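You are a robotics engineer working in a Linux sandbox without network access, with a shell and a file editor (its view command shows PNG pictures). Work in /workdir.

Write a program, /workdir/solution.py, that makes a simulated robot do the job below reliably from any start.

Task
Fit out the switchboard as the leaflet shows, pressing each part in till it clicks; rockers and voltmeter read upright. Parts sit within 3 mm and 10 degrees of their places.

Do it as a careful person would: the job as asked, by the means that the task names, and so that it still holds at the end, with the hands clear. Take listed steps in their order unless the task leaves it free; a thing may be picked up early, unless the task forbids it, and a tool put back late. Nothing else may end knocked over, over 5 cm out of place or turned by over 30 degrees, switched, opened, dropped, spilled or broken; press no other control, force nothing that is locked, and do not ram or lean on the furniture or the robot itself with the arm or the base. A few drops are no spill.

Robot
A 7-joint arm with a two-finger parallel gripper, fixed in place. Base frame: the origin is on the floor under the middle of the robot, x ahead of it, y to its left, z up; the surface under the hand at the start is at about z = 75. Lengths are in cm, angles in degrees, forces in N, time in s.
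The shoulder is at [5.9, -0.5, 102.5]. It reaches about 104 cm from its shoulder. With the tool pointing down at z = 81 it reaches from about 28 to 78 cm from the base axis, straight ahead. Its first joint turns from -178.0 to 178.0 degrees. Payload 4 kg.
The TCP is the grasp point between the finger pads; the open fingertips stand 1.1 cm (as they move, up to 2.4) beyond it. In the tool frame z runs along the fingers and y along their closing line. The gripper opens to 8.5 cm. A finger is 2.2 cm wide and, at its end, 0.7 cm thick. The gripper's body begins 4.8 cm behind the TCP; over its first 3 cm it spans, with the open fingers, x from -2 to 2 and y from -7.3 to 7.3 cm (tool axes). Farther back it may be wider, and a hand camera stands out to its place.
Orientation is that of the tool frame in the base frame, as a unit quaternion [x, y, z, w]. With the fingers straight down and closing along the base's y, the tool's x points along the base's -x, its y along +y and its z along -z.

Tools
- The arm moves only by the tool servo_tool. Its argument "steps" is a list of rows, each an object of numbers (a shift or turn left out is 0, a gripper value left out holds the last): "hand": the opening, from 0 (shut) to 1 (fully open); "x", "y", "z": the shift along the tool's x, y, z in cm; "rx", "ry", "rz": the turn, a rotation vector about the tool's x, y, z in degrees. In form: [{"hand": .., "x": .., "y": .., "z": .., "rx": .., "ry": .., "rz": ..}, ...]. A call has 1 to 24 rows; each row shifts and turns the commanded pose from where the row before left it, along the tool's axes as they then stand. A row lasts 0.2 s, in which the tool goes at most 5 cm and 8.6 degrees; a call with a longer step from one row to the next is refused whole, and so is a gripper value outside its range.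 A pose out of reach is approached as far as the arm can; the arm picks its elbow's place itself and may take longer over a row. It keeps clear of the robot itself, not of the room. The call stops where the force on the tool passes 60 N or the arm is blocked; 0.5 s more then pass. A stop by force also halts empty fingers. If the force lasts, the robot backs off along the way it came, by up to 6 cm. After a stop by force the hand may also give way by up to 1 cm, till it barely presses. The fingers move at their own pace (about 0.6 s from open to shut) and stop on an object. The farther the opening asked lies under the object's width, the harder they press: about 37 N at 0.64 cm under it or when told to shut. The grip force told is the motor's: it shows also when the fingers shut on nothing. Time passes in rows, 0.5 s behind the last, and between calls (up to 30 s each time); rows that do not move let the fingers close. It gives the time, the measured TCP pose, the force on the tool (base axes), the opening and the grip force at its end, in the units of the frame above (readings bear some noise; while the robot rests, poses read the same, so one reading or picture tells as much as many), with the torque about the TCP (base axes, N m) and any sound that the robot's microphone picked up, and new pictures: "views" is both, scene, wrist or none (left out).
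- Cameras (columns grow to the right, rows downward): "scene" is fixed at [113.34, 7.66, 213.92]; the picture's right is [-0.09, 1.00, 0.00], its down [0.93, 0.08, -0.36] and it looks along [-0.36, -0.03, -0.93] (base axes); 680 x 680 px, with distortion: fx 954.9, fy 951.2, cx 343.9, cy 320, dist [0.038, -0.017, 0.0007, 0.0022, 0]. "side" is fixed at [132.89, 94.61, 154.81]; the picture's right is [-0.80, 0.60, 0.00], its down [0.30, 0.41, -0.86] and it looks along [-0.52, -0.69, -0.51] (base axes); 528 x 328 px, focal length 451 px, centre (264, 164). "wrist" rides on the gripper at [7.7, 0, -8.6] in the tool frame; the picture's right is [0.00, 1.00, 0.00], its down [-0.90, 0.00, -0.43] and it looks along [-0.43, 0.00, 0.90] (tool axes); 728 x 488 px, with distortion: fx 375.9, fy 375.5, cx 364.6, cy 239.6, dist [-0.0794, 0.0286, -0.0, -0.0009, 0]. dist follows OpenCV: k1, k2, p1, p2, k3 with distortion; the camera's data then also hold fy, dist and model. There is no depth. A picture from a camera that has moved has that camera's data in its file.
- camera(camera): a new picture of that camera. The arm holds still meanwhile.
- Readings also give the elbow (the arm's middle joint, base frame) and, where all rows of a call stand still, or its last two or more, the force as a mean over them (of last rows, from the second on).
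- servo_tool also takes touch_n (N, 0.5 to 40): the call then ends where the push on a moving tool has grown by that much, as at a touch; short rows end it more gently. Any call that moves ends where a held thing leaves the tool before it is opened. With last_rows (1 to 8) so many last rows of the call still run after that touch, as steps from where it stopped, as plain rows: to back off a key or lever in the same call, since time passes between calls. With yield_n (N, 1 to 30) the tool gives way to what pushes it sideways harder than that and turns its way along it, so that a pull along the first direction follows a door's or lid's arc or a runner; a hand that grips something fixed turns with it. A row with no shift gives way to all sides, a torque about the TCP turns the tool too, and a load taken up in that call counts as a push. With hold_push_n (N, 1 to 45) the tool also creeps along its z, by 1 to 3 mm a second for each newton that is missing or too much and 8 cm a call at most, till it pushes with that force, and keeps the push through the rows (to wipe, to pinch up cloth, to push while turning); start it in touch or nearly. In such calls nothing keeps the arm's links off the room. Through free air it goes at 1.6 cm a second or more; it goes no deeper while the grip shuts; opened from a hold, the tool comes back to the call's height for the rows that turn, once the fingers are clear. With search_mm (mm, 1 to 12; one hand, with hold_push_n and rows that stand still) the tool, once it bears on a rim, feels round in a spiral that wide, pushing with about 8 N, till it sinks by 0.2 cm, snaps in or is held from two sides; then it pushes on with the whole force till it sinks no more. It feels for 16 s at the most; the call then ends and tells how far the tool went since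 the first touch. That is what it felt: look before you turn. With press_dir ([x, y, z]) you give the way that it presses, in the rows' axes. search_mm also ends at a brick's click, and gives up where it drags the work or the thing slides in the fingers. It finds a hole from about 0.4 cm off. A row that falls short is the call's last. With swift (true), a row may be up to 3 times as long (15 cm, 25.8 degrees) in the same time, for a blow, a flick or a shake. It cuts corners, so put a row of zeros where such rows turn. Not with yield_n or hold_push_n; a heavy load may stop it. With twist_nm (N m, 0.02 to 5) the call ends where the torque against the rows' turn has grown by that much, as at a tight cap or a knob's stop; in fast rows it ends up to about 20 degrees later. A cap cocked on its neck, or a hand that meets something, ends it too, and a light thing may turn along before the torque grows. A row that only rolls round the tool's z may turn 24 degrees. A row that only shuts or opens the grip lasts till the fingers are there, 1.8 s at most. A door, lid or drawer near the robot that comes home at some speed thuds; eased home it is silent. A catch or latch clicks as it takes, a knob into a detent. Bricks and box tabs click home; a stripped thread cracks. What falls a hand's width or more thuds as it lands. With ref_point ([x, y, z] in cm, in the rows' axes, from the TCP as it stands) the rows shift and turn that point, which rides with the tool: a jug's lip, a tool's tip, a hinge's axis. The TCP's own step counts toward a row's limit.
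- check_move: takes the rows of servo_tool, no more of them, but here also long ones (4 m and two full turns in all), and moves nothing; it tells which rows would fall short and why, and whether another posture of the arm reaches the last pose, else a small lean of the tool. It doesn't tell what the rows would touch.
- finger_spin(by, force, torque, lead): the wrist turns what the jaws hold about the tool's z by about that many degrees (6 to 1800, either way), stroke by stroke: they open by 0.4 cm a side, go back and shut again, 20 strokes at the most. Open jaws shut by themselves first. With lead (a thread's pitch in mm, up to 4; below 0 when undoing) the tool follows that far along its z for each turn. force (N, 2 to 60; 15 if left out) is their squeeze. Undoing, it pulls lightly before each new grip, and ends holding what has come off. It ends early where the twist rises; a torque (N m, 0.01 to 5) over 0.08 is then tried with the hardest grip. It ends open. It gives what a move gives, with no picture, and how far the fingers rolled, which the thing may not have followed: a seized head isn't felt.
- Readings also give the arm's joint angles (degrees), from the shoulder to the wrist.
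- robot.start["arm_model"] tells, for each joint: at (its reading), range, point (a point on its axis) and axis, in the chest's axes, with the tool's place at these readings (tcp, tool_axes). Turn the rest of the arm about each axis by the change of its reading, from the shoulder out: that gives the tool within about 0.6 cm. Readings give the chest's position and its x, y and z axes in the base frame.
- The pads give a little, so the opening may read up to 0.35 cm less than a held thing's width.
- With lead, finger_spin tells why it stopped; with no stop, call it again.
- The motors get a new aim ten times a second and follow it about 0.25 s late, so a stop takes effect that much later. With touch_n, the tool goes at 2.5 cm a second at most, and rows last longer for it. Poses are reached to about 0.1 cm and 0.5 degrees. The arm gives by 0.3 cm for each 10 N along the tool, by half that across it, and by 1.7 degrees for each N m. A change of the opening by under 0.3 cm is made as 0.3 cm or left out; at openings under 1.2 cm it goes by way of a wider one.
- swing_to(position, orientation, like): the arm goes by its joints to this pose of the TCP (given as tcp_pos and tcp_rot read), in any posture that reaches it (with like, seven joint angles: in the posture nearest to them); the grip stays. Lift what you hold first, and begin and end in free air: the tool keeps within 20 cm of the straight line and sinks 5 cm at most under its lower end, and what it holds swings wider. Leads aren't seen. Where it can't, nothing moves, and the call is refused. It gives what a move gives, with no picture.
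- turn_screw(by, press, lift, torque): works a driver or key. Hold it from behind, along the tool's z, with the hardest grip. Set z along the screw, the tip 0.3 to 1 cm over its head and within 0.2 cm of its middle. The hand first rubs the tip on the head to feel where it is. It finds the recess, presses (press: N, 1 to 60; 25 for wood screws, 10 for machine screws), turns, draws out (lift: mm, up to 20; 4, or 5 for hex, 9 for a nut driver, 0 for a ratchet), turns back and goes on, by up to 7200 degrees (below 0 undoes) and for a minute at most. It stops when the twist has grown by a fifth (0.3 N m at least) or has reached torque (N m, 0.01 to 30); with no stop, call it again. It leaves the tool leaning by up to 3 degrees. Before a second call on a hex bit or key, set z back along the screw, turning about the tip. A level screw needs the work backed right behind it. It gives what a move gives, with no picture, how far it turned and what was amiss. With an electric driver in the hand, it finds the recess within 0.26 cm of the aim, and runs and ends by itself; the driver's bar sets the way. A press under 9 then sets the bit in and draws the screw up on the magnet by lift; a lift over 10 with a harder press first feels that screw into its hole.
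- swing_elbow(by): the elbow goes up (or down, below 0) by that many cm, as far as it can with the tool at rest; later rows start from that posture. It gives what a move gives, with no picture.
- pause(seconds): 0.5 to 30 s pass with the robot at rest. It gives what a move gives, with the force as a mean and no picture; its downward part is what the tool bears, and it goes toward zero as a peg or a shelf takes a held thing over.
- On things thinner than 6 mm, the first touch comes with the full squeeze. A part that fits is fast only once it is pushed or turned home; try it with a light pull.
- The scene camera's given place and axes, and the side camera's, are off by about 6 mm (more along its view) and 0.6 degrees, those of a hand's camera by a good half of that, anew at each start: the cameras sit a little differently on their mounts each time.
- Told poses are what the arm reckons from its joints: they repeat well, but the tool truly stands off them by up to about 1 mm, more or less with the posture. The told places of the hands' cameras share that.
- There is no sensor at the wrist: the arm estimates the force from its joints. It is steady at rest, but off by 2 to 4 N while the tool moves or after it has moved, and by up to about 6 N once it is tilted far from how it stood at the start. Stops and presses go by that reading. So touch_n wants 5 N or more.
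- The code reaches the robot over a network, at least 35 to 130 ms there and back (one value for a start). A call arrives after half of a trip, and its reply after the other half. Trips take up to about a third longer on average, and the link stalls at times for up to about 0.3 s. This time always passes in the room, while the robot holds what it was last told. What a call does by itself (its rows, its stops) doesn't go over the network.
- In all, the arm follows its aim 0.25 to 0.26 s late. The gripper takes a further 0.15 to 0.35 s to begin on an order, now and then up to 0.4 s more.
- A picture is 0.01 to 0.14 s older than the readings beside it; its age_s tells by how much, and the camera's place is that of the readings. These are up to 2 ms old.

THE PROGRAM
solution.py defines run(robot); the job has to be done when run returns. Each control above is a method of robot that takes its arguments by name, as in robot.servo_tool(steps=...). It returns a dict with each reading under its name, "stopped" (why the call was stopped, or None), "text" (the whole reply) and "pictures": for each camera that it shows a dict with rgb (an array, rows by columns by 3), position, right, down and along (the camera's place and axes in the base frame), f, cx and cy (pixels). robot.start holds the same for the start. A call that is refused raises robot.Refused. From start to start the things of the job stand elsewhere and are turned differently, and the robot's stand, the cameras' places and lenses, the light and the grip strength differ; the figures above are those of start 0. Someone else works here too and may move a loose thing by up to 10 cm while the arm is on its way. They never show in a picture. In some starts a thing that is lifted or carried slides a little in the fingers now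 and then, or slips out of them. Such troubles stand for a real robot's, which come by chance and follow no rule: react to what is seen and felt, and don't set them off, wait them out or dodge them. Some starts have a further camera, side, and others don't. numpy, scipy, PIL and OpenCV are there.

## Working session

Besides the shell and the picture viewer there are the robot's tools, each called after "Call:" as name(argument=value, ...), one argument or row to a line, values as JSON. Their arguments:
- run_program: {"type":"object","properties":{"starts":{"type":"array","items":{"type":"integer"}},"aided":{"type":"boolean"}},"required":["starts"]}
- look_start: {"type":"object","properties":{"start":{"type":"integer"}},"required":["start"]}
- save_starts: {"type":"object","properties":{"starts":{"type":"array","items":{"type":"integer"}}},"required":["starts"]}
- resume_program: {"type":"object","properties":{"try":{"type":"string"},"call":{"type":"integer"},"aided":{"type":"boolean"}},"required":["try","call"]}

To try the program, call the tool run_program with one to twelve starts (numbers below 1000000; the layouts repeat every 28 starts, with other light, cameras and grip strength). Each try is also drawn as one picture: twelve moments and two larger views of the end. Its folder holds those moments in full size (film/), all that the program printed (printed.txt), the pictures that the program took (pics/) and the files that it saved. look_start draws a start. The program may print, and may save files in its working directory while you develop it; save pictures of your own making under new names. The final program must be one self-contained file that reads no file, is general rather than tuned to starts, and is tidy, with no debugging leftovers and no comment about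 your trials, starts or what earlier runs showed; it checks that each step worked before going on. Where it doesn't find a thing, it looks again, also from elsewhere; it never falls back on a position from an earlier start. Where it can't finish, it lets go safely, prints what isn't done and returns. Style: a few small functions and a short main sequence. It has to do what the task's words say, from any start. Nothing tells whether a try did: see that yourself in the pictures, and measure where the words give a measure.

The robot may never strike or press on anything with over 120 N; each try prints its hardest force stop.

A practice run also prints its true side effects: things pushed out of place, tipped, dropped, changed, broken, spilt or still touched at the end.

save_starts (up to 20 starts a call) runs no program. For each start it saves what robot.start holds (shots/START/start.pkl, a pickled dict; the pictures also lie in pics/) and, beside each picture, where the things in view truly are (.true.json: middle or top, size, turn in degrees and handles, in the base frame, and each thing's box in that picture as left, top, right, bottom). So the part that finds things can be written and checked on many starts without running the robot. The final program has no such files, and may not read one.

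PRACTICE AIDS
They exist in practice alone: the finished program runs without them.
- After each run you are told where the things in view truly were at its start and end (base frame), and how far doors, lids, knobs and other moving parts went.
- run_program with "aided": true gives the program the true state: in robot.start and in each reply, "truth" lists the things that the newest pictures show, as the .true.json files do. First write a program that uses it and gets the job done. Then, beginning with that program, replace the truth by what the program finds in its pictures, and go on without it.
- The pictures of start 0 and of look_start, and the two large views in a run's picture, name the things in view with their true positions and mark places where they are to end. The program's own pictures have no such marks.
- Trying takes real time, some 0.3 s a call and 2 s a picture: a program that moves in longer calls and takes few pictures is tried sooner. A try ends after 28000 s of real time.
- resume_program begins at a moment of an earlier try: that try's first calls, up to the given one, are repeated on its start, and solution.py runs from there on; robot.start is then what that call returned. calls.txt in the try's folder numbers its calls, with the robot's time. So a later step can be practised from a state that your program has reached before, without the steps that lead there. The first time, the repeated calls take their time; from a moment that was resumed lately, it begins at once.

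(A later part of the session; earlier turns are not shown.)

```bash
cd /workdir; cat src/h_arm.py src/i_job.py dev/tail.py dev/ed.py
```

```text
# ---------------------------------------------------------------- moving and looking

class Setback(Exception):
    """A step did not work out."""


def stops_along(start, path, step):
    """Poses along a path, evenly spaced and no farther apart than one row may go."""
    poses, lengths = [start, *path], [0]
    for a, b in zip(poses, poses[1:]):
        way = inv(a) @ b
        lengths.append(lengths[-1] + max(norm(way[:3, 3]) / step, norm(rotation_vector(way[:3, :3])) / 7.5, 1e-6))
    for length in np.linspace(0, lengths[-1], 1 + math.ceil(lengths[-1]))[1:]:
        k = min(np.searchsorted(lengths, length), len(path))
        way, share = inv(poses[k - 1]) @ poses[k], (length - lengths[k - 1]) / (lengths[k] - lengths[k - 1])
        yield poses[k - 1] @ pose(share * way[:3, 3], turn(rotation_vector(way[:3, :3]), share))


def row(a, b):
    way = inv(a) @ b
    return dict(zip(("x", "y", "z", "rx", "ry", "rz"), map(float, [*way[:3, 3], *rotation_vector(way[:3, :3])])))


class Arm:
    """The robot, its latest readings and how its two cameras truly sit."""

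    def __init__(self, robot):
        self.robot, self.reply = robot, robot.start
        self.mounts = {"wrist": np.eye(4), "scene": np.eye(4)}
        self.hold, self.load = None, []    # the tool's pose on the held part, and that part's corners in the tool frame
        self.clicked = False

    @property
    def tool(self):
        return pose(self.reply["tcp_pos"], Rotation.from_quat(self.reply["tcp_rot"]).as_matrix())

    @property
    def gap(self):
        return float(np.clip(self.reply["finger_gap"], 0, 8.5))

    def servo(self, steps, **options):
        self.reply = self.robot.servo_tool(steps=steps, **options)
        self.clicked |= "snap" in self.reply["text"]

    def grip(self, gap):
        self.servo([{"hand": float(np.clip(gap / 8.5, 0, 1))}])

    def follow(self, path, step=4.2, **options):
        """Go through the poses; False if the arm was stopped on the way."""
        stops = list(stops_along(self.tool, path, step))
        for first in range(0, len(stops), 24):
            leg = stops[first:first + 24]
            self.servo([row(a, b) for a, b in zip([self.tool] + leg, leg)], **options)
            if self.reply["stopped"]:
                return False
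        return True

    def swing(self, end):
        self.reply = self.robot.swing_to(position=end[:3, 3].tolist(), like=joints(end).tolist(),
                                         orientation=Rotation.from_matrix(end[:3, :3]).as_quat().tolist())

    def go(self, bench, end, held=None):
        """Travel to a pose, well above the parts and round the leaflet."""
        path = route(bench.room(held, floor=PANEL + 0.5), self.tool, end, self.gap, self.load)
        if path is None:
            raise Setback("no free way")
        if not self.follow(path):
            raise Setback(f"stopped on the way: {self.reply['stopped']}")

    def feel_to(self, end, force=7):
        """Go gently to a pose, or till something bears; returns how far short of it the tool is."""
        for _ in range(4):
            before = self.tool
            arrived = self.follow([end], step=0.5, touch_n=force)
            short = norm(self.tool[:3, 3] - end[:3, 3])
            if arrived or self.clicked or short < 0.3 or norm(self.tool[:3, 3] - before[:3, 3]) < 0.3:
                break
        return short

    def feel_round(self, millimetres):
        """Bear down on a rim and circle till the hole is found, then push."""
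        down = self.tool[:3, :3].T @ -Z
        self.servo([{}] * 5, hold_push_n=20, search_mm=millimetres, press_dir=down.tolist())

    def push(self, force):
        self.follow([shifted(self.tool, -(0.3 + 0.035 * force) * Z)], step=0.15, touch_n=force)

    def view(self, camera="wrist"):
        view = View(self.robot.camera(camera=camera)["pictures"][camera], self.mounts[camera])
        hide_robot(view, camera, self.tool, self.gap, np.array(self.reply["elbow"]))
        return view


def hide_robot(view, camera, tool, gap, elbow):
    """Mark the parts of a picture that the robot itself fills."""
    if camera == "wrist":
        view.free[round(0.9 * len(view.free)):] = 0
        for half, line in finger_links(gap):
            view.cover(view.free, apply(tool, [(x, y, z) for x in (-half, half) for y, z in line]), 0, 4)
        return
    cube, wrist = slab(11, 11, -5.5, 5.5), tool[:3, 3] - HAND * tool[:3, 2]
    view.cover(view.free, apply(tool, hand_points(8.5)), 0, 12)
    for a, b in ((SHOULDER, elbow), (elbow, wrist)):
        view.cover(view.free, np.vstack([a + cube, b + cube]), 0, 12)


# ---------------------------------------------------------------- the job

def across(point):
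    """The level direction at right angles to the arm's reach toward a point."""
    return turn(Z, azimuth(point)) @ Y


def look(arm, bench, targets, distance, yaws=(0, 0, 0, 0), held=None):
    """Hand-camera pictures from above each of the targets."""
    views = []
    if held is None and arm.gap < 8:
        arm.grip(8.5)
    for target, yaw in zip(targets, yaws):
        tool = viewpoint(bench.room(held), target, distance, yaw)
        if tool is None:
            raise Setback("no free viewpoint")
        arm.go(bench, tool, held)
        views.append(arm.view())
        for corners in arm.load:
            views[-1].cover(views[-1].free, apply(arm.tool, corners), 0, 10)
    return views


def look_over(arm, bench, centre, distance, held=None):
    """Two pictures of a spot from either side of it, the nearer side first."""
    sides = [centre + side * 0.22 * distance * across(centre) for side in (-1, 1)]
    return look(arm, bench, sorted(sides, key=lambda p: norm(p - arm.tool[:3, 3])), distance, held=held)


def parking(bearing):
    """A pose high up and near the base, out of the scene camera's way."""
    return pose(SHOULDER + turn(Z, bearing) @ [30, 0, 13], pointing_down(bearing, 15))


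def survey_bench(arm, bench):
    """Find the case and the leaflet in the scene picture, from a parked arm."""
    arm.follow([lifted(arm.tool, 113)])
    bearing = azimuth(arm.tool[:3, 3])
    for aside in (0, 35, -35):
        tool = parking(bearing + aside)
        arm.swing(tool)
        scene = arm.view("scene")
        case = find_case(scene)
        leaflet = find_leaflet(scene, case.pose) if case.score > 0.45 else Fit(0, None)
        if leaflet.score > 0.45:
            bench.case, bench.leaflet = case.pose, leaflet.pose
            return scene
    raise Setback("the case or the leaflet was not found")


def measure_bench(arm, bench, scene):
    """Measure the case and the hand camera's offset from four sides, and square the scene camera with them."""
    centre = bench.case[:3, 3] - 3 * turn(Z, azimuth(bench.case[:3, 3])) @ X
    views = look(arm, bench, [centre + side * across(centre) for side in (0, -7, 7, 0)], 25, (50, 0, 0, -50))
    rough = best_fit(views, CASE, [shifted(bench.case, offset) for offset in face((-1.5, -1.5, 0), (1.5, 1.5, 0))[::6]],
                     ON_TABLE, (24, 16, 10, 6, 3))
    case, arm.mounts["wrist"] = calibrate(views, rough.pose)
    if support(views, CASE, case) < 0.5:
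        raise Setback("the case could not be measured")
    correction = case @ inv(bench.case)
    bench.case, bench.leaflet, scene.camera = case, correction @ bench.leaflet, correction @ scene.camera
    arm.mounts["scene"] = inv(scene.told) @ scene.camera
    bench.boards = list(find_boards(scene, case))
    bench.holder, bench.spots = find_holder(scene, bench.boards), find_spots(scene, case)


def sweep(arm, bench, centre, wanted=None):
    """Take stock of what lies within 20 cm of a spot."""
    centre = np.array([*centre[:2], BOARD_TOP + 1.5])
    views = look_over(arm, bench, centre, 32)
    seen = update_parts(bench, views, centre, 44, wanted)
    return seen if wanted is None or wanted in seen else update_parts(bench, views, centre, 44, wanted, on_case=True)


def look_closely(arm, bench, part):
    """Pictures that fix the part's pose, taken over where it is thought to be; None if it is not there."""
    for _ in range(3):
        centre = part.centre
        if part.kind == "cover":
            views = look(arm, bench, apply(part.where, [(-9, 0, 0), (0, -4, 3), (0, 4, 3), (9, 0, 0)]), 23)
        else:
            views = look_over(arm, bench, centre, 19.5)
        if part not in update_parts(bench, views, centre, 22, part, on_case=centre[2] > PANEL - 0.5):
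            return None
        if norm(part.centre - centre) < 3:
            read_way_up(views, part)
            return views
    return None


def leads(arm, bench, part):
    """Spots at which to search for a part, the likeliest first."""
    if part.where is not None:
        yield part.centre
    arm.go(bench, parking(azimuth(bench.case[:3, 3])))
    scene = arm.view("scene")
    fits = [fit for on_case, size in ((False, 120), (True, 32))
            for fit in sightings(bench, [scene], part, bench.case[:3, 3], size, on_case)]
    for fit in sorted(fits, key=lambda fit: -fit.score)[:3]:
        if all(norm(other.centre - fit.pose[:3, 3]) > 2.5 for other in bench.others(part)):
            yield fit.pose[:3, 3]
    for bearing, radius in itertools.product((0, -27, 27, -54, 54), (52, 74)):
        yield SHOULDER + turn(Z, azimuth(bench.case[:3, 3]) + bearing) @ X * radius


def locate(arm, bench, part):
    """Fresh close pictures of the part, wherever it has got to."""
    views = part.where is not None and look_closely(arm, bench, part)
    for spot in () if views else leads(arm, bench, part):
        if viewpoint(bench.room(), np.array([*spot[:2], BOARD_TOP]), 32) is not None:
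            views = part in sweep(arm, bench, spot, part) and look_closely(arm, bench, part)
        if views:
            break
    if not views:
        raise Setback("it was not found")
    return views


def pick(arm, bench, part, move, views):
    """Take the part as planned, after a last look from just above it, and lift it."""
    arm.grip(move.opening)
    arm.go(bench, raised(part.where @ move.hold, HOVER), held=part)
    last = arm.view()
    note("hover", bench=bench, part=part, views=views + [last], move=move)
    if support([last], part.head if bench.in_holder(part.centre) else part.pieces, part.where, 8) < 0.25:
        raise Setback("it has moved")
    tool = part.where @ move.hold
    arm.follow([raised(tool, HOVER - 0.5)])
    if arm.feel_to(tool) > 0.4:
        raise Setback("the fingers met something")
    arm.grip(0)
    if abs(arm.gap - move.width) > 0.6:
        raise Setback(f"the grip is {arm.gap:.1f} cm wide")
    arm.hold, arm.load = move.hold, [apply(inv(move.hold), part.corners)]
    arm.follow([shifted(arm.tool, HOVER * Z)], step=1.5)
    check_grip(arm, move)


def check_grip(arm, move):
    if arm.gap < max(move.width - 0.8, 0.25):
        arm.load = []
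        raise Setback("it slipped out")


def carry(arm, bench, part, move, goal):
    """Bring the part over a goal and see how it then sits in the fingers. Returns the picture."""
    try:
        arm.go(bench, shifted(goal @ arm.hold, HOVER * Z), held=part)
    finally:
        check_grip(arm, move)
    view = arm.view()
    note("carried", bench=bench, part=part, views=[view], move=move, hold=arm.hold)
    view.cover(view.free, apply(arm.tool, arm.load[0]), 0, 10)
    return view


def let_go(arm, part, where, opening):
    arm.grip(opening)
    arm.load, part.where = [], where
    arm.follow([raised(arm.tool, HOVER)], step=1.5)


def set_down(arm, bench, part, move, goal):
    carry(arm, bench, part, move, goal)
    if arm.feel_to(shifted(goal @ arm.hold, -0.05 * Z)) > 1:
        raise Setback("something is in the way on the mat")
    let_go(arm, part, arm.tool @ inv(arm.hold), move.width + 1.2)


def follow_case(arm, bench, part, view):
    """Whether the case is still where it was; if not, it is found again from higher up."""
    shape = bench.case_shape()
    if support([view], shape, bench.case, 8) > 0.3:
        return True
    views = look_over(arm, bench, bench.case[:3, 3], 34, part)
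    fit = best_fit(views, shape, [find_case(view, shape).pose for view in views], ON_TABLE)
    if fit.score < 0.35:
        raise Setback("the case was not found again")
    bench.move_case(fit.pose)
    return False


def press_in(arm, bench, part, move):
    """Feel the part into its seat and push till it clicks."""
    seat = inv(bench.case) @ move.goal
    if not follow_case(arm, bench, part, carry(arm, bench, part, move, move.goal)):
        carry(arm, bench, part, move, bench.case @ seat)
    home, arm.clicked = bench.case @ seat @ arm.hold, False
    for search, force in ((3, 22), (5, 30), (7, 38)):
        arm.follow([shifted(home, (HOVER - 0.5) * Z)])
        if arm.feel_to(home) > 0.4 and not arm.clicked:
            arm.feel_round(search)
        if not arm.clicked and arm.tool[2, 3] < home[2, 3] + 0.6:
            arm.push(force)
        check_grip(arm, move)
        if arm.clicked:
            let_go(arm, part, bench.case @ seat, move.width + 0.8)
            part.seated = True
            return
        arm.follow([shifted(arm.tool, (home[2, 3] + HOVER - arm.tool[2, 3]) * Z)], step=1)
    raise Setback("it did not click")


def recover(arm, bench, part, move):
    """After a setback, end with empty fingers in free air; what is held is set on the mat."""
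    if arm.load:
        arm.follow([lifted(arm.tool, PANEL + 7)], step=1.5)
        ups = sorted([Z] + part.lying, key=lambda up: up @ arm.hold[:3, 2])[:2]
        places = (resting_places(bench, bench.room(part), part, arm.hold, move.width, up) for up in ups)
        for goal in itertools.islice(itertools.chain(*places), 0, 30, 10):
            try:
                return set_down(arm, bench, part, move, goal)
            except Setback:
                if not arm.load:
                    break
    arm.grip(arm.gap + 1.5)
    arm.load = []
    arm.follow([lifted(arm.tool, PANEL + 7)], step=1.5)


def install(arm, bench, part):
    for _ in range(10):
        move = None
        try:
            views = locate(arm, bench, part)
            move = plan(bench, part)
            if not move:
                raise Setback("there is no way to take it")
            pick(arm, bench, part, move, views)
            if move.final:
                press_in(arm, bench, part, move)
                return True
            set_down(arm, bench, part, move, move.goal)
        except Setback as setback:
            print(f"{part.name}: {setback}")
            recover(arm, bench, part, move)
    return False


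def run(robot):
    arm, bench = Arm(robot), Bench(leaflet_parts())
    try:
        measure_bench(arm, bench, survey_bench(arm, bench))
        for board, _ in bench.boards:
            sweep(arm, bench, board[:3, 3])
        for part in bench.parts:
            if not install(arm, bench, part):
                break
        arm.follow([lifted(arm.tool, PANEL + 16)])
    except (Setback, robot.Refused) as setback:
        print(setback)
    left = [part.name for part in bench.parts if not part.seated]
    print("Not fitted: " + ", ".join(left) if left else "All parts are fitted.")


# ================================================================ development only
import copy, pickle, time, traceback, re
np.set_printoptions(precision=2, suppress=True, linewidth=170)
LOG, PICS, TRACE, STATE = [], [], [], {"t": 0, "truth": []}
TN = {'voltmeter': 'round voltmeter', 'outlet': 'black power outlet', 'cap': 'red outlet cap', 'cover': 'clear breaker cover'}


def say(*a):
    TRACE.append(f"{STATE['t']:6.1f} " + " ".join(map(str, a)))


class Spy:
    def __init__(self, robot):
        self.robot, self.start, self.Refused, self.n = robot, robot.start, robot.Refused, 0

    def __getattr__(self, name):
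        def call(**k):
            r = getattr(self.robot, name)(**k)
            self.n += 1
            STATE["t"] = r.get("clock", STATE["t"])
            STATE["last"] = r
            heard = re.findall(r"heard: [^\n]*|the tool went[^\n]*", r["text"])
            opts = {a: b for a, b in k.items() if a not in ("steps", "press_dir", "position", "like", "orientation")}
            if name != "camera":
                say(f"   #{self.n} {name} n={len(k.get('steps', []))} {opts or ''} p={np.array(r['tcp_pos'])} F={np.array(r['contact_force']).round(1)} gap={r['finger_gap']}",
                    *heard, (r["stopped"] or "")[:60])
            return r
        return call


_view = Arm.view


def dev_view(self, camera="wrist"):
    v = _view(self, camera)
    r = STATE["last"]
    p = dict(r["pictures"][camera])
    p["rgb"] = cv2.imencode(".png", np.asarray(p["rgb"]))[1]
    p.update(tool=self.tool, gap=self.gap, truth=r.get("truth", []), mount=self.mounts[camera], kind=camera, elbow=self.reply["elbow"],
             t=STATE["t"], call=self.robot.n)
    v.index, v.truth, v.tool = len(PICS), p["truth"], self.tool
    PICS.append(p)
    return v


Arm.view = dev_view


def off(part, T, views):
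    ts = [t for v in views[::-1] for t in v.truth if t["name"] == TN.get(part.name, part.name)]
    if T is None or not ts:
        return "?"
    c = apply(T, part.middle)
    t = min(ts, key=lambda t: norm(c - t["centre"]))
    return f"{c - t['centre']} tilt {angle(T[:3, 2], Z):.0f}/{t['tilt']} yaw {heading(T[:3, 0]):.0f}/{t['yaw']:.0f}"


def snapshot(bench):
    return dict(case=bench.case, leaflet=bench.leaflet, holder=bench.holder, boards=bench.boards, spots=bench.spots,
                parts=[(p.where, p.readable, p.seated) for p in bench.parts])


def note(tag, bench, part, views, **k):
    if "move" in k:
        k["move"] = tuple(k["move"])
    LOG.append(dict(tag=tag, bench=snapshot(bench), part=bench.parts.index(part) if part else None, views=[v.index for v in views], t=STATE["t"], **k))
    if tag == "hover":
        say("hover", len(LOG) - 1, f"sup {support(views[-1:], part.head if bench.in_holder(part.centre) else part.pieces, part.where, 8):.2f}", off(part, part.where, views))
    if tag == "carried":
        T = views[0].tool @ inv(k["hold"])
        say("carried", len(LOG) - 1, f"sup {support(views, part.pieces, T, 8):.2f} case {support(views, bench.case_shape(), bench.case, 8):.2f}", off(part, T, views))


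_update, _plan, _run, _recover = update_parts, plan, run, recover


def update_parts(bench, views, centre, size, wanted=None, on_case=False):
    note("update", bench, wanted, views, centre=centre, size=size, on_case=on_case)
    t0 = time.process_time()
    seen = _update(bench, views, centre, size, wanted, on_case)
    say("update", len(LOG) - 1, wanted and wanted.name, f"size {size} cpu {time.process_time() - t0:.1f}", "seen" if wanted in seen else "NOT SEEN" if wanted else [p.name for p in seen],
        off(wanted, wanted.where, views) if wanted else "")
    return seen


def plan(bench, part):
    note("plan", bench, part, [])
    t0 = time.process_time()
    m = _plan(bench, part)
    if m:
        a, b = part.where @ m.hold, m.goal @ m.hold
        say("PLAN", len(LOG) - 1, part.name, f"{'seat' if m.final else 'mat'} {'XYZ'[abs(m.hold[:3, 1]).argmax()]} w{m.width:.1f}+{m.opening - m.width:.1f} tilt {tilt_of(a):.0f}>{tilt_of(b):.0f}",
            f"readable {part.readable} tip {apply(m.hold, [0, 0, fingertip(m.width)])} pick {a[:3, 3]} place {b[:3, 3]} cpu {time.process_time() - t0:.1f}")
    return m


def recover(arm, bench, part, *a):
    say("SETBACK", part.name, traceback.format_exc().strip().splitlines()[-1])
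    return _recover(arm, bench, part, *a)


def run(robot):
    try:
        _run(Spy(robot))
    except Exception:
        print(traceback.format_exc()[-900:])
    finally:
        print("t", STATE["t"], "pics", len(PICS))
        open("trace.txt", "w").write("\n".join(TRACE) + "\n")
        pickle.dump((LOG, PICS), open("log.pkl", "wb"))
def sub(f,a,b):
    f='/workdir/src/'+[x for x in __import__('os').listdir('/workdir/src') if x.startswith(f)][0]
    s=open(f).read(); assert s.count(a)==1,(f,a,s.count(a)); open(f,'w').write(s.replace(a,b))
```

View /workdir/start0/pics/000_scene.png

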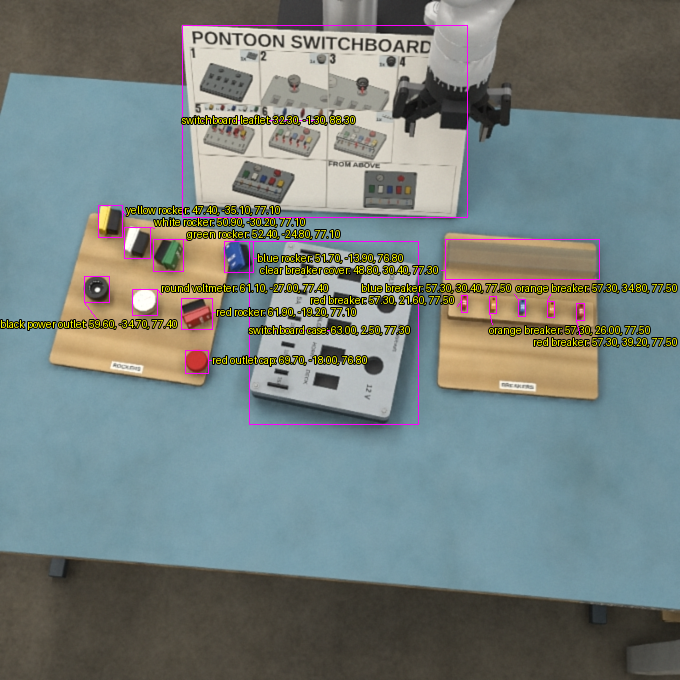

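```bash
cd /workdir; sed -n 1,130p runs/009_start11/trace.txt | cut -c1-230
```

```text
   1.0    #1 servo_tool n=2  p=[ 50.55 -19.84 113.03] F=[-0.7 -0.1 -0.3] gap=8.51 
   9.0    #2 swing_to n=0  p=[ 33.41 -12.18 115.53] F=[-0.8 -1.7  0. ] gap=8.51 
  12.4    #4 servo_tool n=10  p=[ 55.31 -10.35  92.94] F=[-2.9 -2.6  0.8] gap=8.51 
  14.9    #6 servo_tool n=8  p=[ 52.94 -11.44  92.97] F=[-1.2 -1.3 -1.7] gap=8.51 
  16.2    #8 servo_tool n=3  p=[54.26  0.77 92.88] F=[-2.3 -3.4  2.5] gap=8.51 
  19.2    #10 servo_tool n=8  p=[56.46 -0.89 92.88] F=[-1.6 -1.  -0.7] gap=8.51 
  25.0    #12 servo_tool n=10  p=[53.03 12.33 98.5 ] F=[-1.1 -1.6  0.9] gap=8.51 
  27.1    #14 servo_tool n=3  p=[48.55 23.7  98.51] F=[-1.8 -0.8  0.3] gap=8.51 
  27.1 update 0 None size 44 cpu 5.9 ['orange breaker', 'red breaker', 'red breaker', 'orange breaker', 'blue breaker', 'cover'] 
  37.0    #16 servo_tool n=13  p=[ 56.45 -26.34  98.16] F=[-1.4 -2.   0. ] gap=8.51 
  38.6    #18 servo_tool n=4  p=[ 49.18 -36.92  98.43] F=[-1.  -0.5  0.4] gap=8.51 
  38.6 update 1 None size 44 cpu 6.8 ['blue rocker', 'voltmeter', 'red rocker', 'cap', 'yellow rocker', 'green rocker', 'white rocker', 'outlet'] 
  47.8    #20 servo_tool n=5  p=[ 51.67 -37.47  85.7 ] F=[-1.1 -0.9  1.2] gap=8.51 
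  48.9    #22 servo_tool n=2  p=[ 56.13 -31.17  85.91] F=[-2.1 -3.   0.6] gap=8.51 
  48.9 update 2 voltmeter size 22 cpu 1.1 seen [ 0.25 -0.05 -0.3 ] tilt 3/0 yaw 7/-128
  48.9 PLAN 3 voltmeter seat X w3.7+1.5 tilt 3>0 readable True tip [ 0.   -0.    0.33] pick [ 59.66 -34.42  80.  ] place [ 55.55 -11.45  81.64] cpu 1.0
  52.3    #24 servo_tool n=1  p=[ 56.26 -31.08  85.89] F=[-1.6 -3.7  1.3] gap=5.2 
  53.9    #25 servo_tool n=5  p=[ 59.68 -34.25  83.  ] F=[-1.8 -1.4  1.2] gap=5.24 
  53.9 hover 4 sup 0.23 [ 0.25 -0.05 -0.3 ] tilt 3/0 yaw -129/-128
  53.9 SETBACK voltmeter <run_path>.Setback: it has moved
  55.4    #27 servo_tool n=1  p=[ 59.7 -34.3  83. ] F=[-1.1 -1.3  1.4] gap=6.72 
  56.5    #28 servo_tool n=3  p=[ 59.65 -34.35  86.02] F=[-1.3 -2.7 -0.7] gap=6.72 
  57.7    #29 servo_tool n=1  p=[ 59.66 -34.35  86.01] F=[-1.3 -2.7 -0.7] gap=8.51 
  59.2    #30 servo_tool n=5  p=[ 56.27 -31.01  85.52] F=[-1.5 -1.6 -0.3] gap=8.51 
  60.3    #32 servo_tool n=2  p=[ 51.86 -37.47  85.57] F=[-0.4 -1.2  0.4] gap=8.51 
  60.3 update 5 voltmeter size 22 cpu 1.3 seen [ 0.15 -0.05 -0.23] tilt 0/0 yaw -4/-128
  60.3 PLAN 6 voltmeter seat X w3.7+1.5 tilt 0>0 readable True tip [ 0.   -0.    0.33] pick [ 59.65 -34.55  80.08] place [ 55.55 -11.45  81.64] cpu 0.7
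  63.8    #34 servo_tool n=1  p=[ 51.82 -37.51  85.55] F=[-0.1 -1.5  1. ] gap=5.24 
  65.4    #35 servo_tool n=5  p=[ 59.6  -34.6   83.03] F=[-0.7 -0.5  1. ] gap=5.24 
  65.4 hover 7 sup 0.34 [ 0.15 -0.05 -0.23] tilt 0/0 yaw -128/-128
  66.3    #37 servo_tool n=1  p=[ 59.7  -34.49  82.56] F=[-1.2 -2.2  2. ] gap=5.24 
  67.8    #38 servo_tool n=5 {'touch_n': 7} p=[ 59.65 -34.62  80.1 ] F=[-1.2 -1.6  1.2] gap=5.24 
  69.5    #39 servo_tool n=1  p=[ 59.65 -34.61  80.13] F=[-1.  -1.6  0.9] gap=3.63 
  70.4    #40 servo_tool n=2  p=[ 59.6  -34.55  83.14] F=[-1.2 -0.3 -1.3] gap=3.63 
  75.0    #41 servo_tool n=20  p=[ 55.43 -11.46  84.61] F=[ 0.8 -1.8  0.7] gap=3.63 
  75.0 carried 8 sup 0.14 case 0.79 [-0.17  0.03 -0.2 ] tilt 0/0 yaw 90/90
  75.9    #43 servo_tool n=1  p=[ 55.59 -11.47  84.14] F=[-1.6 -0.3  2.1] gap=3.63 
  77.7    #44 servo_tool n=6 {'touch_n': 7} p=[ 55.42 -11.47  81.68] F=[-3.2  0.2  2.7] gap=3.63 
  79.8    #45 servo_tool n=8 {'touch_n': 22} p=[ 55.43 -11.46  81.52] F=[-8.6  1.2 19.5] gap=3.63 
  81.2    #46 servo_tool n=4  p=[ 55.55 -11.42  83.72] F=[-0.5 -1.1 -1.3] gap=3.63 
  82.0    #47 servo_tool n=1  p=[ 55.49 -11.42  84.11] F=[-0.4 -0.7 -1. ] gap=3.63 
  83.3    #48 servo_tool n=5 {'touch_n': 7} p=[ 55.44 -11.43  82.91] F=[-2.7 -0.5 -1.1] gap=3.63 stopped in row 4: the force on the tool changed by as much a
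  84.7    #49 servo_tool n=3 {'touch_n': 7} p=[ 55.41 -11.44  81.99] F=[-3.6  1.5 -1.5] gap=3.63 stopped in row 3: the force on the tool changed by as much a
  85.8    #50 servo_tool n=1 {'touch_n': 7} p=[ 55.44 -11.45  81.8 ] F=[-3.1  1.1  0.3] gap=3.63 stopped in row 1: the force on the tool changed by as much a
  88.2    #51 servo_tool n=9 {'touch_n': 30} p=[ 55.42 -11.42  81.52] F=[-12.2   2.8  20.2] gap=3.63 
  89.6    #52 servo_tool n=4  p=[ 55.67 -11.44  83.71] F=[-1.6 -1.5 -0.4] gap=3.63 
  90.3    #53 servo_tool n=1  p=[ 55.57 -11.47  84.17] F=[ 0.3 -0.4 -0.6] gap=3.63 
  91.8    #54 servo_tool n=6 {'touch_n': 7} p=[ 55.47 -11.49  83.01] F=[-1.7  0.   0.8] gap=3.63 stopped in row 5: the force on the tool changed by as much a
  92.9    #55 servo_tool n=3 {'touch_n': 7} p=[ 55.48 -11.48  83.01] F=[-0.5 -1.   0.7] gap=3.63 stopped in row 2: the force on the tool changed by as much a
  95.9    #56 servo_tool n=5 {'hold_push_n': 20, 'search_mm': 7} p=[ 55.36 -11.42  81.42] F=[-1.7 -2.4  2.8] gap=3.63 the tool went since the first touch: [-0.09, 0.03, -1.57] heard: snap stopped in row 5: it sank and bears again,
  96.8    #57 servo_tool n=1  p=[ 55.36 -11.43  81.41] F=[-1.6 -2.6  2.3] gap=4.53 
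  98.0    #58 servo_tool n=3  p=[ 55.48 -11.43  84.51] F=[-0.1 -0.3  0. ] gap=4.53 
  99.2    #59 servo_tool n=1  p=[ 55.41 -11.44  84.4 ] F=[-0.2 -1.1  0.1] gap=8.51 
 103.8    #60 servo_tool n=20  p=[ 63.62 -23.65  87.16] F=[-2.   0.3  1. ] gap=8.51 
 104.8    #62 servo_tool n=2  p=[ 60.2  -30.78  87.03] F=[-1.8 -0.6  0.5] gap=8.51 
 104.8 update 9 outlet size 22 cpu 0.7 seen [ 0.06  0.02 -0.11] tilt 0/0 yaw -4/97
 104.8 PLAN 10 outlet seat X w3.7+1.5 tilt 0>0 readable True tip [0.   0.   0.33] pick [ 67.26 -29.68  80.2 ] place [55.66 -1.45 81.63] cpu 1.3
 108.1    #64 servo_tool n=1  p=[ 60.19 -30.79  87.03] F=[-1.6 -1.1  0.4] gap=5.24 
 110.0    #65 servo_tool n=6  p=[ 67.21 -29.67  83.13] F=[ 0.7 -0.7  1.9] gap=5.24 
 110.0 hover 11 sup 0.63 [ 0.06  0.02 -0.11] tilt 0/0 yaw -4/97
 110.8    #67 servo_tool n=1  p=[ 67.27 -29.74  82.73] F=[ 0.3 -0.4  0.1] gap=5.24 
 112.6    #68 servo_tool n=6 {'touch_n': 7} p=[ 67.29 -29.66  80.2 ] F=[-0.9 -1.9  1.7] gap=5.24 
 114.3    #69 servo_tool n=1  p=[ 67.25 -29.62  80.35] F=[-2.3 -2.1  1.8] gap=3.61 
 115.2    #70 servo_tool n=2  p=[ 67.27 -29.64  83.26] F=[-0.4 -1.6 -0.8] gap=3.61 
 117.8    #71 servo_tool n=10  p=[55.62 -1.45 84.6 ] F=[-1.1 -2.7 -0.1] gap=3.61 
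 117.8 carried 12 sup 0.46 case 0.79 [0.   0.03 0.09] tilt 0/1 yaw 59/161
 118.7    #73 servo_tool n=1  p=[55.76 -1.45 84.2 ] F=[-2.1 -1.  -0.1] gap=3.61 
 120.7    #74 servo_tool n=6 {'touch_n': 7} p=[55.63 -1.38 81.84] F=[-1.  -1.9  1.6] gap=3.61 stopped in row 6: the force on the tool changed by as much a
 122.8    #75 servo_tool n=8 {'touch_n': 22} p=[55.68 -1.45 81.78] F=[-6.4 -1.6 19.6] gap=3.61 
 124.0    #76 servo_tool n=3  p=[55.62 -1.44 83.7 ] F=[-0.7 -1.8 -1. ] gap=3.61 
 124.8    #77 servo_tool n=1  p=[55.73 -1.52 84.09] F=[-1.2 -0.6 -1.5] gap=3.61 
 126.6    #78 servo_tool n=5 {'touch_n': 7} p=[55.57 -1.4  81.84] F=[-1.4 -2.2  3.2] gap=3.61 stopped in row 5: the force on the tool changed by as much a
 129.1    #79 servo_tool n=10 {'touch_n': 30} p=[55.65 -1.42 81.66] F=[-8.4 -2.1 23.4] gap=3.61 heard: snap 
 130.7    #80 servo_tool n=1  p=[55.64 -1.41 81.66] F=[-1.1 -2.6  2.5] gap=4.49 
 132.0    #81 servo_tool n=3  p=[55.65 -1.4  83.51] F=[-1.  -1.4  0.1] gap=4.49 
 133.2    #82 servo_tool n=1  p=[55.65 -1.41 83.52] F=[-0.9 -1.5  0.1] gap=8.49 
 134.9    #83 servo_tool n=6  p=[ 57.68 -20.26  84.81] F=[-2.5 -1.   0.2] gap=8.49 
 136.0    #85 servo_tool n=2  p=[ 54.2  -27.39  84.71] F=[-1.2 -1.1  1.5] gap=8.49 
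 136.0 update 13 cap size 22 cpu 0.3 seen [ 0.09 -0.09  0.03] tilt 54/55 yaw -8/93
 136.0 PLAN 14 cap seat X w3.3+1.5 tilt 32>22 readable True tip [ 0.11 -0.43  0.3 ] pick [ 61.56 -22.05  78.91] place [57.01 -1.47 82.67] cpu 2.6
 140.3    #87 servo_tool n=1  p=[ 54.2  -27.4   84.69] F=[-1.3 -1.4  1.6] gap=4.81 
 144.3    #88 servo_tool n=17  p=[ 61.62 -22.07  81.93] F=[-0.6 -0.6  1.6] gap=4.81 
 144.3 hover 15 sup 0.69 [ 0.09 -0.09  0.03] tilt 54/55 yaw -8/93
 145.2    #90 servo_tool n=1  p=[ 61.54 -22.01  81.44] F=[-0.1 -1.   0.7] gap=4.81 
 147.1    #91 servo_tool n=6 {'touch_n': 7} p=[ 61.5  -22.11  78.93] F=[ 0.4 -1.9  0.4] gap=4.81 
 149.0    #92 servo_tool n=1  p=[ 61.51 -22.05  78.89] F=[ 0.3 -0.7 -0.5] gap=3.15 
 150.3    #93 servo_tool n=3  p=[ 61.56 -22.05  81.98] F=[ 0.1 -1.2 -1.8] gap=3.15 
 154.3    #94 servo_tool n=17  p=[56.92 -1.55 85.77] F=[-1.8 -2.4  0.5] gap=3.13 
 154.3 carried 16 sup 0.42 case 0.66 [ 0.19  0.08 -0.02] tilt 1/2 yaw 74/170
 155.2    #96 servo_tool n=1  p=[56.95 -1.44 85.05] F=[ 0.6 -0.9  1.3] gap=3.2 
 157.1    #97 servo_tool n=5 {'touch_n': 7} p=[57.1  -1.45 82.93] F=[-0.1 -1.1  2.6] gap=3.24 stopped in row 5: the force on the tool changed by as much a
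 159.2    #98 servo_tool n=8 {'touch_n': 22} p=[57.16 -1.45 82.77] F=[-1.8 -1.3 17.7] gap=3.24 heard: snap 
 160.6    #99 servo_tool n=1  p=[57.15 -1.45 82.77] F=[-1.4 -1.8  1.6] gap=4.12 
 161.6    #100 servo_tool n=2  p=[56.97 -1.47 84.85] F=[ 0.4 -1.5 -0.9] gap=4.12 
 163.1    #101 servo_tool n=1  p=[57.   -1.43 84.77] F=[ 0.6 -1.2 -0.6] gap=8.49 
 166.5    #102 servo_tool n=14  p=[ 47.39 -13.52  85.22] F=[ 0.6 -0.6  0.7] gap=8.49 
 167.8    #104 servo_tool n=3  p=[ 43.89 -22.95  86.29] F=[-1.7 -3.1 -0.2] gap=8.49 
 167.8 update 17 green rocker size 22 cpu 0.5 seen [ 0.05  0.08 -0.13] tilt 87/87 yaw 132/131
 167.8 PLAN 18 green rocker mat Y w4.3+1.5 tilt 24>68 readable False tip [0.14 0.   0.51] pick [ 46.66 -21.65  78.88] place [ 34.3  -42.7   78.14] cpu 0.3
 169.8    #106 servo_tool n=1  p=[ 43.88 -22.95  86.29] F=[-1.5 -2.5  0. ] gap=5.8 
 173.8    #107 servo_tool n=17  p=[ 46.33 -20.97  81.75] F=[-0.6 -1.   0.9] gap=5.8 
 173.8 hover 19 sup 0.43 [ 0.05  0.08 -0.13] tilt 87/87 yaw 132/131
 174.6    #109 servo_tool n=1  p=[ 46.37 -21.06  81.37] F=[0.2 0.  1. ] gap=5.8 
 176.4    #110 servo_tool n=6 {'touch_n': 7} p=[ 46.66 -21.71  78.84] F=[ 0.3 -1.2  0.8] gap=5.8 
 178.2    #111 servo_tool n=1  p=[ 46.68 -21.68  78.86] F=[ 0.4 -0.9  0.9] gap=4.39 
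 179.4    #112 servo_tool n=3  p=[ 46.65 -21.65  81.88] F=[-0.3 -1.  -2.9] gap=4.39 
 184.8    #113 servo_tool n=24  p=[ 34.57 -42.44  92.1 ] F=[ 1.1  0.1 -1.7] gap=4.39 
 186.6    #114 servo_tool n=3  p=[ 34.56 -42.56  89.98] F=[-0.1 -2.4 -0.9] gap=4.39 stopped in row 3: the arm was blocked (upper arm on somethin
 186.6 SETBACK green rocker <run_path>.Setback: stopped on the way: stopped in row 3: the arm was blocked (upper arm on something outside); the commanded pose is now the measured one
 187.4    #115 servo_tool n=1  p=[ 34.58 -42.57  89.97] F=[-0.1 -2.4 -0.9] gap=4.39 
 191.8    #116 servo_tool n=19  p=[ 33.38 -45.32  81.7 ] F=[-1.4 -1.8  1.9] gap=4.39 
 191.8 carried 20 sup 0.65 case 0.00 [ 0.09  0.   -0.08] tilt 82/82 yaw 121/117
 193.9    #118 servo_tool n=7 {'touch_n': 7} p=[ 33.3  -45.18  78.52] F=[-1.9 -2.1  3.3] gap=4.39 
 195.0    #119 servo_tool n=1  p=[ 33.3  -45.17  78.52] F=[-2.  -2.   2.9] gap=5.47 
 196.2    #120 servo_tool n=3  p=[ 33.29 -45.22  81.61] F=[-1.7 -2.7 -2. ] gap=5.47 
 197.6    #121 servo_tool n=1  p=[ 33.28 -45.22  81.48] F=[-1.2 -2.6 -0.7] gap=8.49 
 200.1    #122 servo_tool n=9  p=[ 24.22 -43.13  84.73] F=[-0.9 -2.2  0.5] gap=8.49 
 202.0    #124 servo_tool n=6  p=[ 30.76 -42.52  84.6 ] F=[-3.5 -2.1  0.4] gap=8.49 
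 202.0 update 21 green rocker size 22 cpu 0.4 seen [ 0.08 -0.01  0.22] tilt 82/82 yaw 120/120
 202.0 PLAN 22 green rocker mat Y w4.3+1.5 tilt 30>52 readable False tip [-0.24  0.    0.27] pick [ 33.54 -45.54  78.19] place [ 33.83 -43.17  78.4 ] cpu 0.1
 203.8    #126 servo_tool n=1  p=[ 30.75 -42.54  84.59] F=[-3.7 -2.   0.3] gap=5.8 
 207.1    #127 servo_tool n=14  p=[ 33.57 -45.51  81.2 ] F=[-1.6 -1.8  1.9] gap=5.8 
 207.1 hover 23 sup 0.65 [ 0.08 -0.01  0.22] tilt 82/82 yaw 120/120
 208.0    #129 servo_tool n=1  p=[ 33.56 -45.53  80.63] F=[-3.1 -1.6  2.4] gap=5.8 
 209.6    #130 servo_tool n=5 {'touch_n': 7} p=[ 33.5  -45.55  78.18] F=[-2.7 -1.5  1.7] gap=5.8 
 211.4    #131 servo_tool n=1  p=[ 33.48 -45.53  78.17] F=[-2.8 -1.5  1.9] gap=4.39 
 212.4    #132 servo_tool n=2  p=[ 33.5  -45.57  81.19] F=[-1.1 -2.5 -0.5] gap=4.39 
 217.0    #133 servo_tool n=20  p=[ 33.87 -43.16  81.45] F=[-0.2 -0.9  0.2] gap=4.39 
 217.0 carried 24 sup 0.38 case 0.00 [ 0.08  0.07 -0.02] tilt 0/0 yaw 45/45
 219.0    #135 servo_tool n=7 {'touch_n': 7} p=[ 33.79 -43.18  78.38] F=[ 0.6 -2.1  2.7] gap=4.39 
```

```bash
cd /workdir; grep -h "hold_push\|heard" runs/009_start*/trace.txt | cut -c1-260
```

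```text
  69.2    #36 servo_tool n=5 {'hold_push_n': 20, 'search_mm': 3} p=[59.2  10.1  82.15] F=[-2.2 -0.5  1.4] gap=3.7 the tool went since the first touch: [0.11, 0.2, -0.75] stopped in row 5: it sank and bears again, or is held from t
  82.5    #42 servo_tool n=5 {'hold_push_n': 20, 'search_mm': 5} p=[59.23 10.19 82.3 ] F=[-2.1 -1.2  3.2] gap=3.7 the tool went since the first touch: [0.18, 0.31, -0.61] stopped in row 5: it sank and bears again, or is held from t
  92.0    #47 servo_tool n=5 {'hold_push_n': 20, 'search_mm': 7} p=[59.26 10.23 82.37] F=[-3.1 -1.1  0. ] gap=3.7 the tool went since the first touch: [0.18, 0.29, -0.5] stopped in row 5: it sank and bears again, or is held from t
 135.1    #79 servo_tool n=11 {'touch_n': 38} p=[59.06  9.93 81.28] F=[-7.8  1.  22. ] gap=3.63 heard: snap 
 137.2    #80 servo_tool n=1  p=[59.07  9.92 81.34] F=[0.5 0.4 1.4] gap=4.52 heard: pop 
 169.5    #102 servo_tool n=9 {'touch_n': 30} p=[69.02  8.66 81.54] F=[-8.4 -0.8 18.6] gap=3.7 heard: snap 
 239.1    #153 servo_tool n=8 {'touch_n': 22} p=[69.02  8.64 82.88] F=[-3.1 -0.5 13.4] gap=3.23 heard: snap 
 301.8    #190 servo_tool n=5 {'hold_push_n': 20, 'search_mm': 3} p=[54.27  3.79 81.84] F=[-3.  -1.2  1.7] gap=2.28 the tool went since the first touch: [-0.25, -0.15, -1.77] heard: snap stopped in row 5: it sank and bears again, or is held from t
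  95.9    #56 servo_tool n=5 {'hold_push_n': 20, 'search_mm': 7} p=[ 55.36 -11.42  81.42] F=[-1.7 -2.4  2.8] gap=3.63 the tool went since the first touch: [-0.09, 0.03, -1.57] heard: snap stopped in row 5: it sank and bears again, or is held from t
 129.1    #79 servo_tool n=10 {'touch_n': 30} p=[55.65 -1.42 81.66] F=[-8.4 -2.1 23.4] gap=3.61 heard: snap 
 159.2    #98 servo_tool n=8 {'touch_n': 22} p=[57.16 -1.45 82.77] F=[-1.8 -1.3 17.7] gap=3.24 heard: snap 
 246.3    #155 servo_tool n=8 {'touch_n': 22} p=[ 62.   -15.33  82.26] F=[-5.9  0.  22.2] gap=2.28 heard: snap 
 348.1    #213 servo_tool n=5 {'hold_push_n': 20, 'search_mm': 3} p=[ 62.1  -10.87  82.32] F=[-2.1 -1.   1.1] gap=2.28 the tool went since the first touch: [0.12, 0.06, -0.14] heard: snap stopped in row 5: it sank and bears again, or is held from t
 423.9    #267 servo_tool n=8 {'touch_n': 22} p=[62.15 -6.52 82.03] F=[-4.8 -0.5 20.6] gap=2.28 heard: snap 
 449.6    #287 servo_tool n=8 {'touch_n': 22} p=[62.1  -2.12 82.09] F=[-8.1 -1.1 22.3] gap=2.28 heard: snap 
 682.2    #428 servo_tool n=8 {'touch_n': 22} p=[62.19  2.29 82.14] F=[-4.4  0.4 22.6] gap=2.28 heard: snap 
 705.6    #447 servo_tool n=8 {'touch_n': 22} p=[ 68.71 -15.43  82.32] F=[-4.6 -2.1 16.4] gap=2.0 heard: snap 
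 729.8    #466 servo_tool n=8 {'touch_n': 22} p=[ 68.69 -11.01  82.45] F=[-7.4 -0.6 19.7] gap=0.69 heard: snap 
 754.2    #485 servo_tool n=8 {'touch_n': 22} p=[68.79 -6.61 82.25] F=[-6.6 -1.5 17.3] gap=0.69 heard: snap 
 780.0    #504 servo_tool n=8 {'touch_n': 22} p=[68.96 -2.22 82.44] F=[-7.9 -2.7 18.2] gap=0.69 heard: snap 
 811.1    #527 servo_tool n=9 {'touch_n': 30} p=[68.93  2.14 82.3 ] F=[-9.3 -2.6 21. ] gap=2.0 heard: snap 
 850.8    #557 servo_tool n=9 {'touch_n': 30} p=[68.76 -6.52 82.23] F=[-10.6   0.2  23.1] gap=3.8 heard: snap 
 112.0    #55 servo_tool n=5 {'hold_push_n': 20, 'search_mm': 3} p=[ 48.88 -43.35  81.39] F=[-1.4  0.2  1.4] gap=3.67 the tool went since the first touch: [-0.06, 0.07, -1.59] heard: snap stopped in row 5: it sank and bears again, or is held from t
 152.8    #82 servo_tool n=11 {'touch_n': 38} p=[ 57.07 -48.45  81.99] F=[-7.   5.7 19.9] gap=3.67 heard: snap 
 178.8    #101 servo_tool n=8 {'touch_n': 22} p=[ 56.68 -48.12  82.67] F=[-3.   3.1 12.7] gap=3.28 heard: snap 
 246.1    #144 servo_tool n=5 {'hold_push_n': 20, 'search_mm': 5} p=[ 42.32 -46.73  82.34] F=[0.1 0.8 1.4] gap=2.29 the tool went since the first touch: [-0.11, 0.22, -1.74] heard: snap stopped in row 5: it sank and bears again, or is held from t
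 323.6    #192 servo_tool n=5 {'hold_push_n': 20, 'search_mm': 7} p=[ 46.04 -49.09  82.08] F=[-0.1  0.5  1. ] gap=2.29 the tool went since the first touch: [0.0, 0.06, -1.54] heard: snap stopped in row 5: it sank and bears again, or is held from t
 392.1    #230 servo_tool n=5 {'hold_push_n': 20, 'search_mm': 3} p=[ 49.84 -51.36  82.04] F=[-0.7 -0.5  0.3] gap=2.29 the tool went since the first touch: [0.06, 0.29, -1.72] heard: snap stopped in row 5: it sank and bears again, or is held from t
 488.6    #289 servo_tool n=5 {'hold_push_n': 20, 'search_mm': 5} p=[ 53.61 -53.61  81.96] F=[ 0.4 -0.3  1.3] gap=2.29 the tool went since the first touch: [-0.04, 0.09, -1.59] heard: snap stopped in row 5: it sank and bears again, or is held from t
 581.4    #344 servo_tool n=5 {'hold_push_n': 20, 'search_mm': 3} p=[ 56.9  -56.18  81.95] F=[-0.3  1.4 -0.8] gap=3.99 the tool went since the first touch: [-0.24, 0.13, -1.74] heard: snap stopped in row 5: it sank and bears again, or is held from t
 606.5    #363 servo_tool n=8 {'touch_n': 22} p=[ 38.58 -52.53  82.32] F=[-3.6  6.9 16.9] gap=1.99 heard: snap 
 636.9    #383 servo_tool n=5 {'hold_push_n': 20, 'search_mm': 3} p=[ 42.26 -54.91  82.37] F=[-0.7 -0.9  0. ] gap=0.67 the tool went since the first touch: [-0.2, 0.04, -0.81] heard: snap stopped in row 5: it sank and bears again, or is held from t
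 668.5    #403 servo_tool n=5 {'hold_push_n': 20, 'search_mm': 3} p=[ 45.8  -57.08  82.12] F=[-1.  -0.3  0.5] gap=1.99 the tool went since the first touch: [-0.21, 0.12, -0.87] heard: snap stopped in row 5: it sank and bears again, or is held from t
 693.5    #421 servo_tool n=5 {'touch_n': 7} p=[ 49.51 -59.52  82.33] F=[-1.6 -1.6 -8.9] gap=1.99 heard: snap stopped in row 5: the force on the tool changed by as much a
 726.6    #443 servo_tool n=5 {'touch_n': 7} p=[ 52.98 -61.72  82.51] F=[-0.5  0.7 -1.1] gap=1.99 heard: snap stopped in row 5: the force on the tool changed by as much a
```

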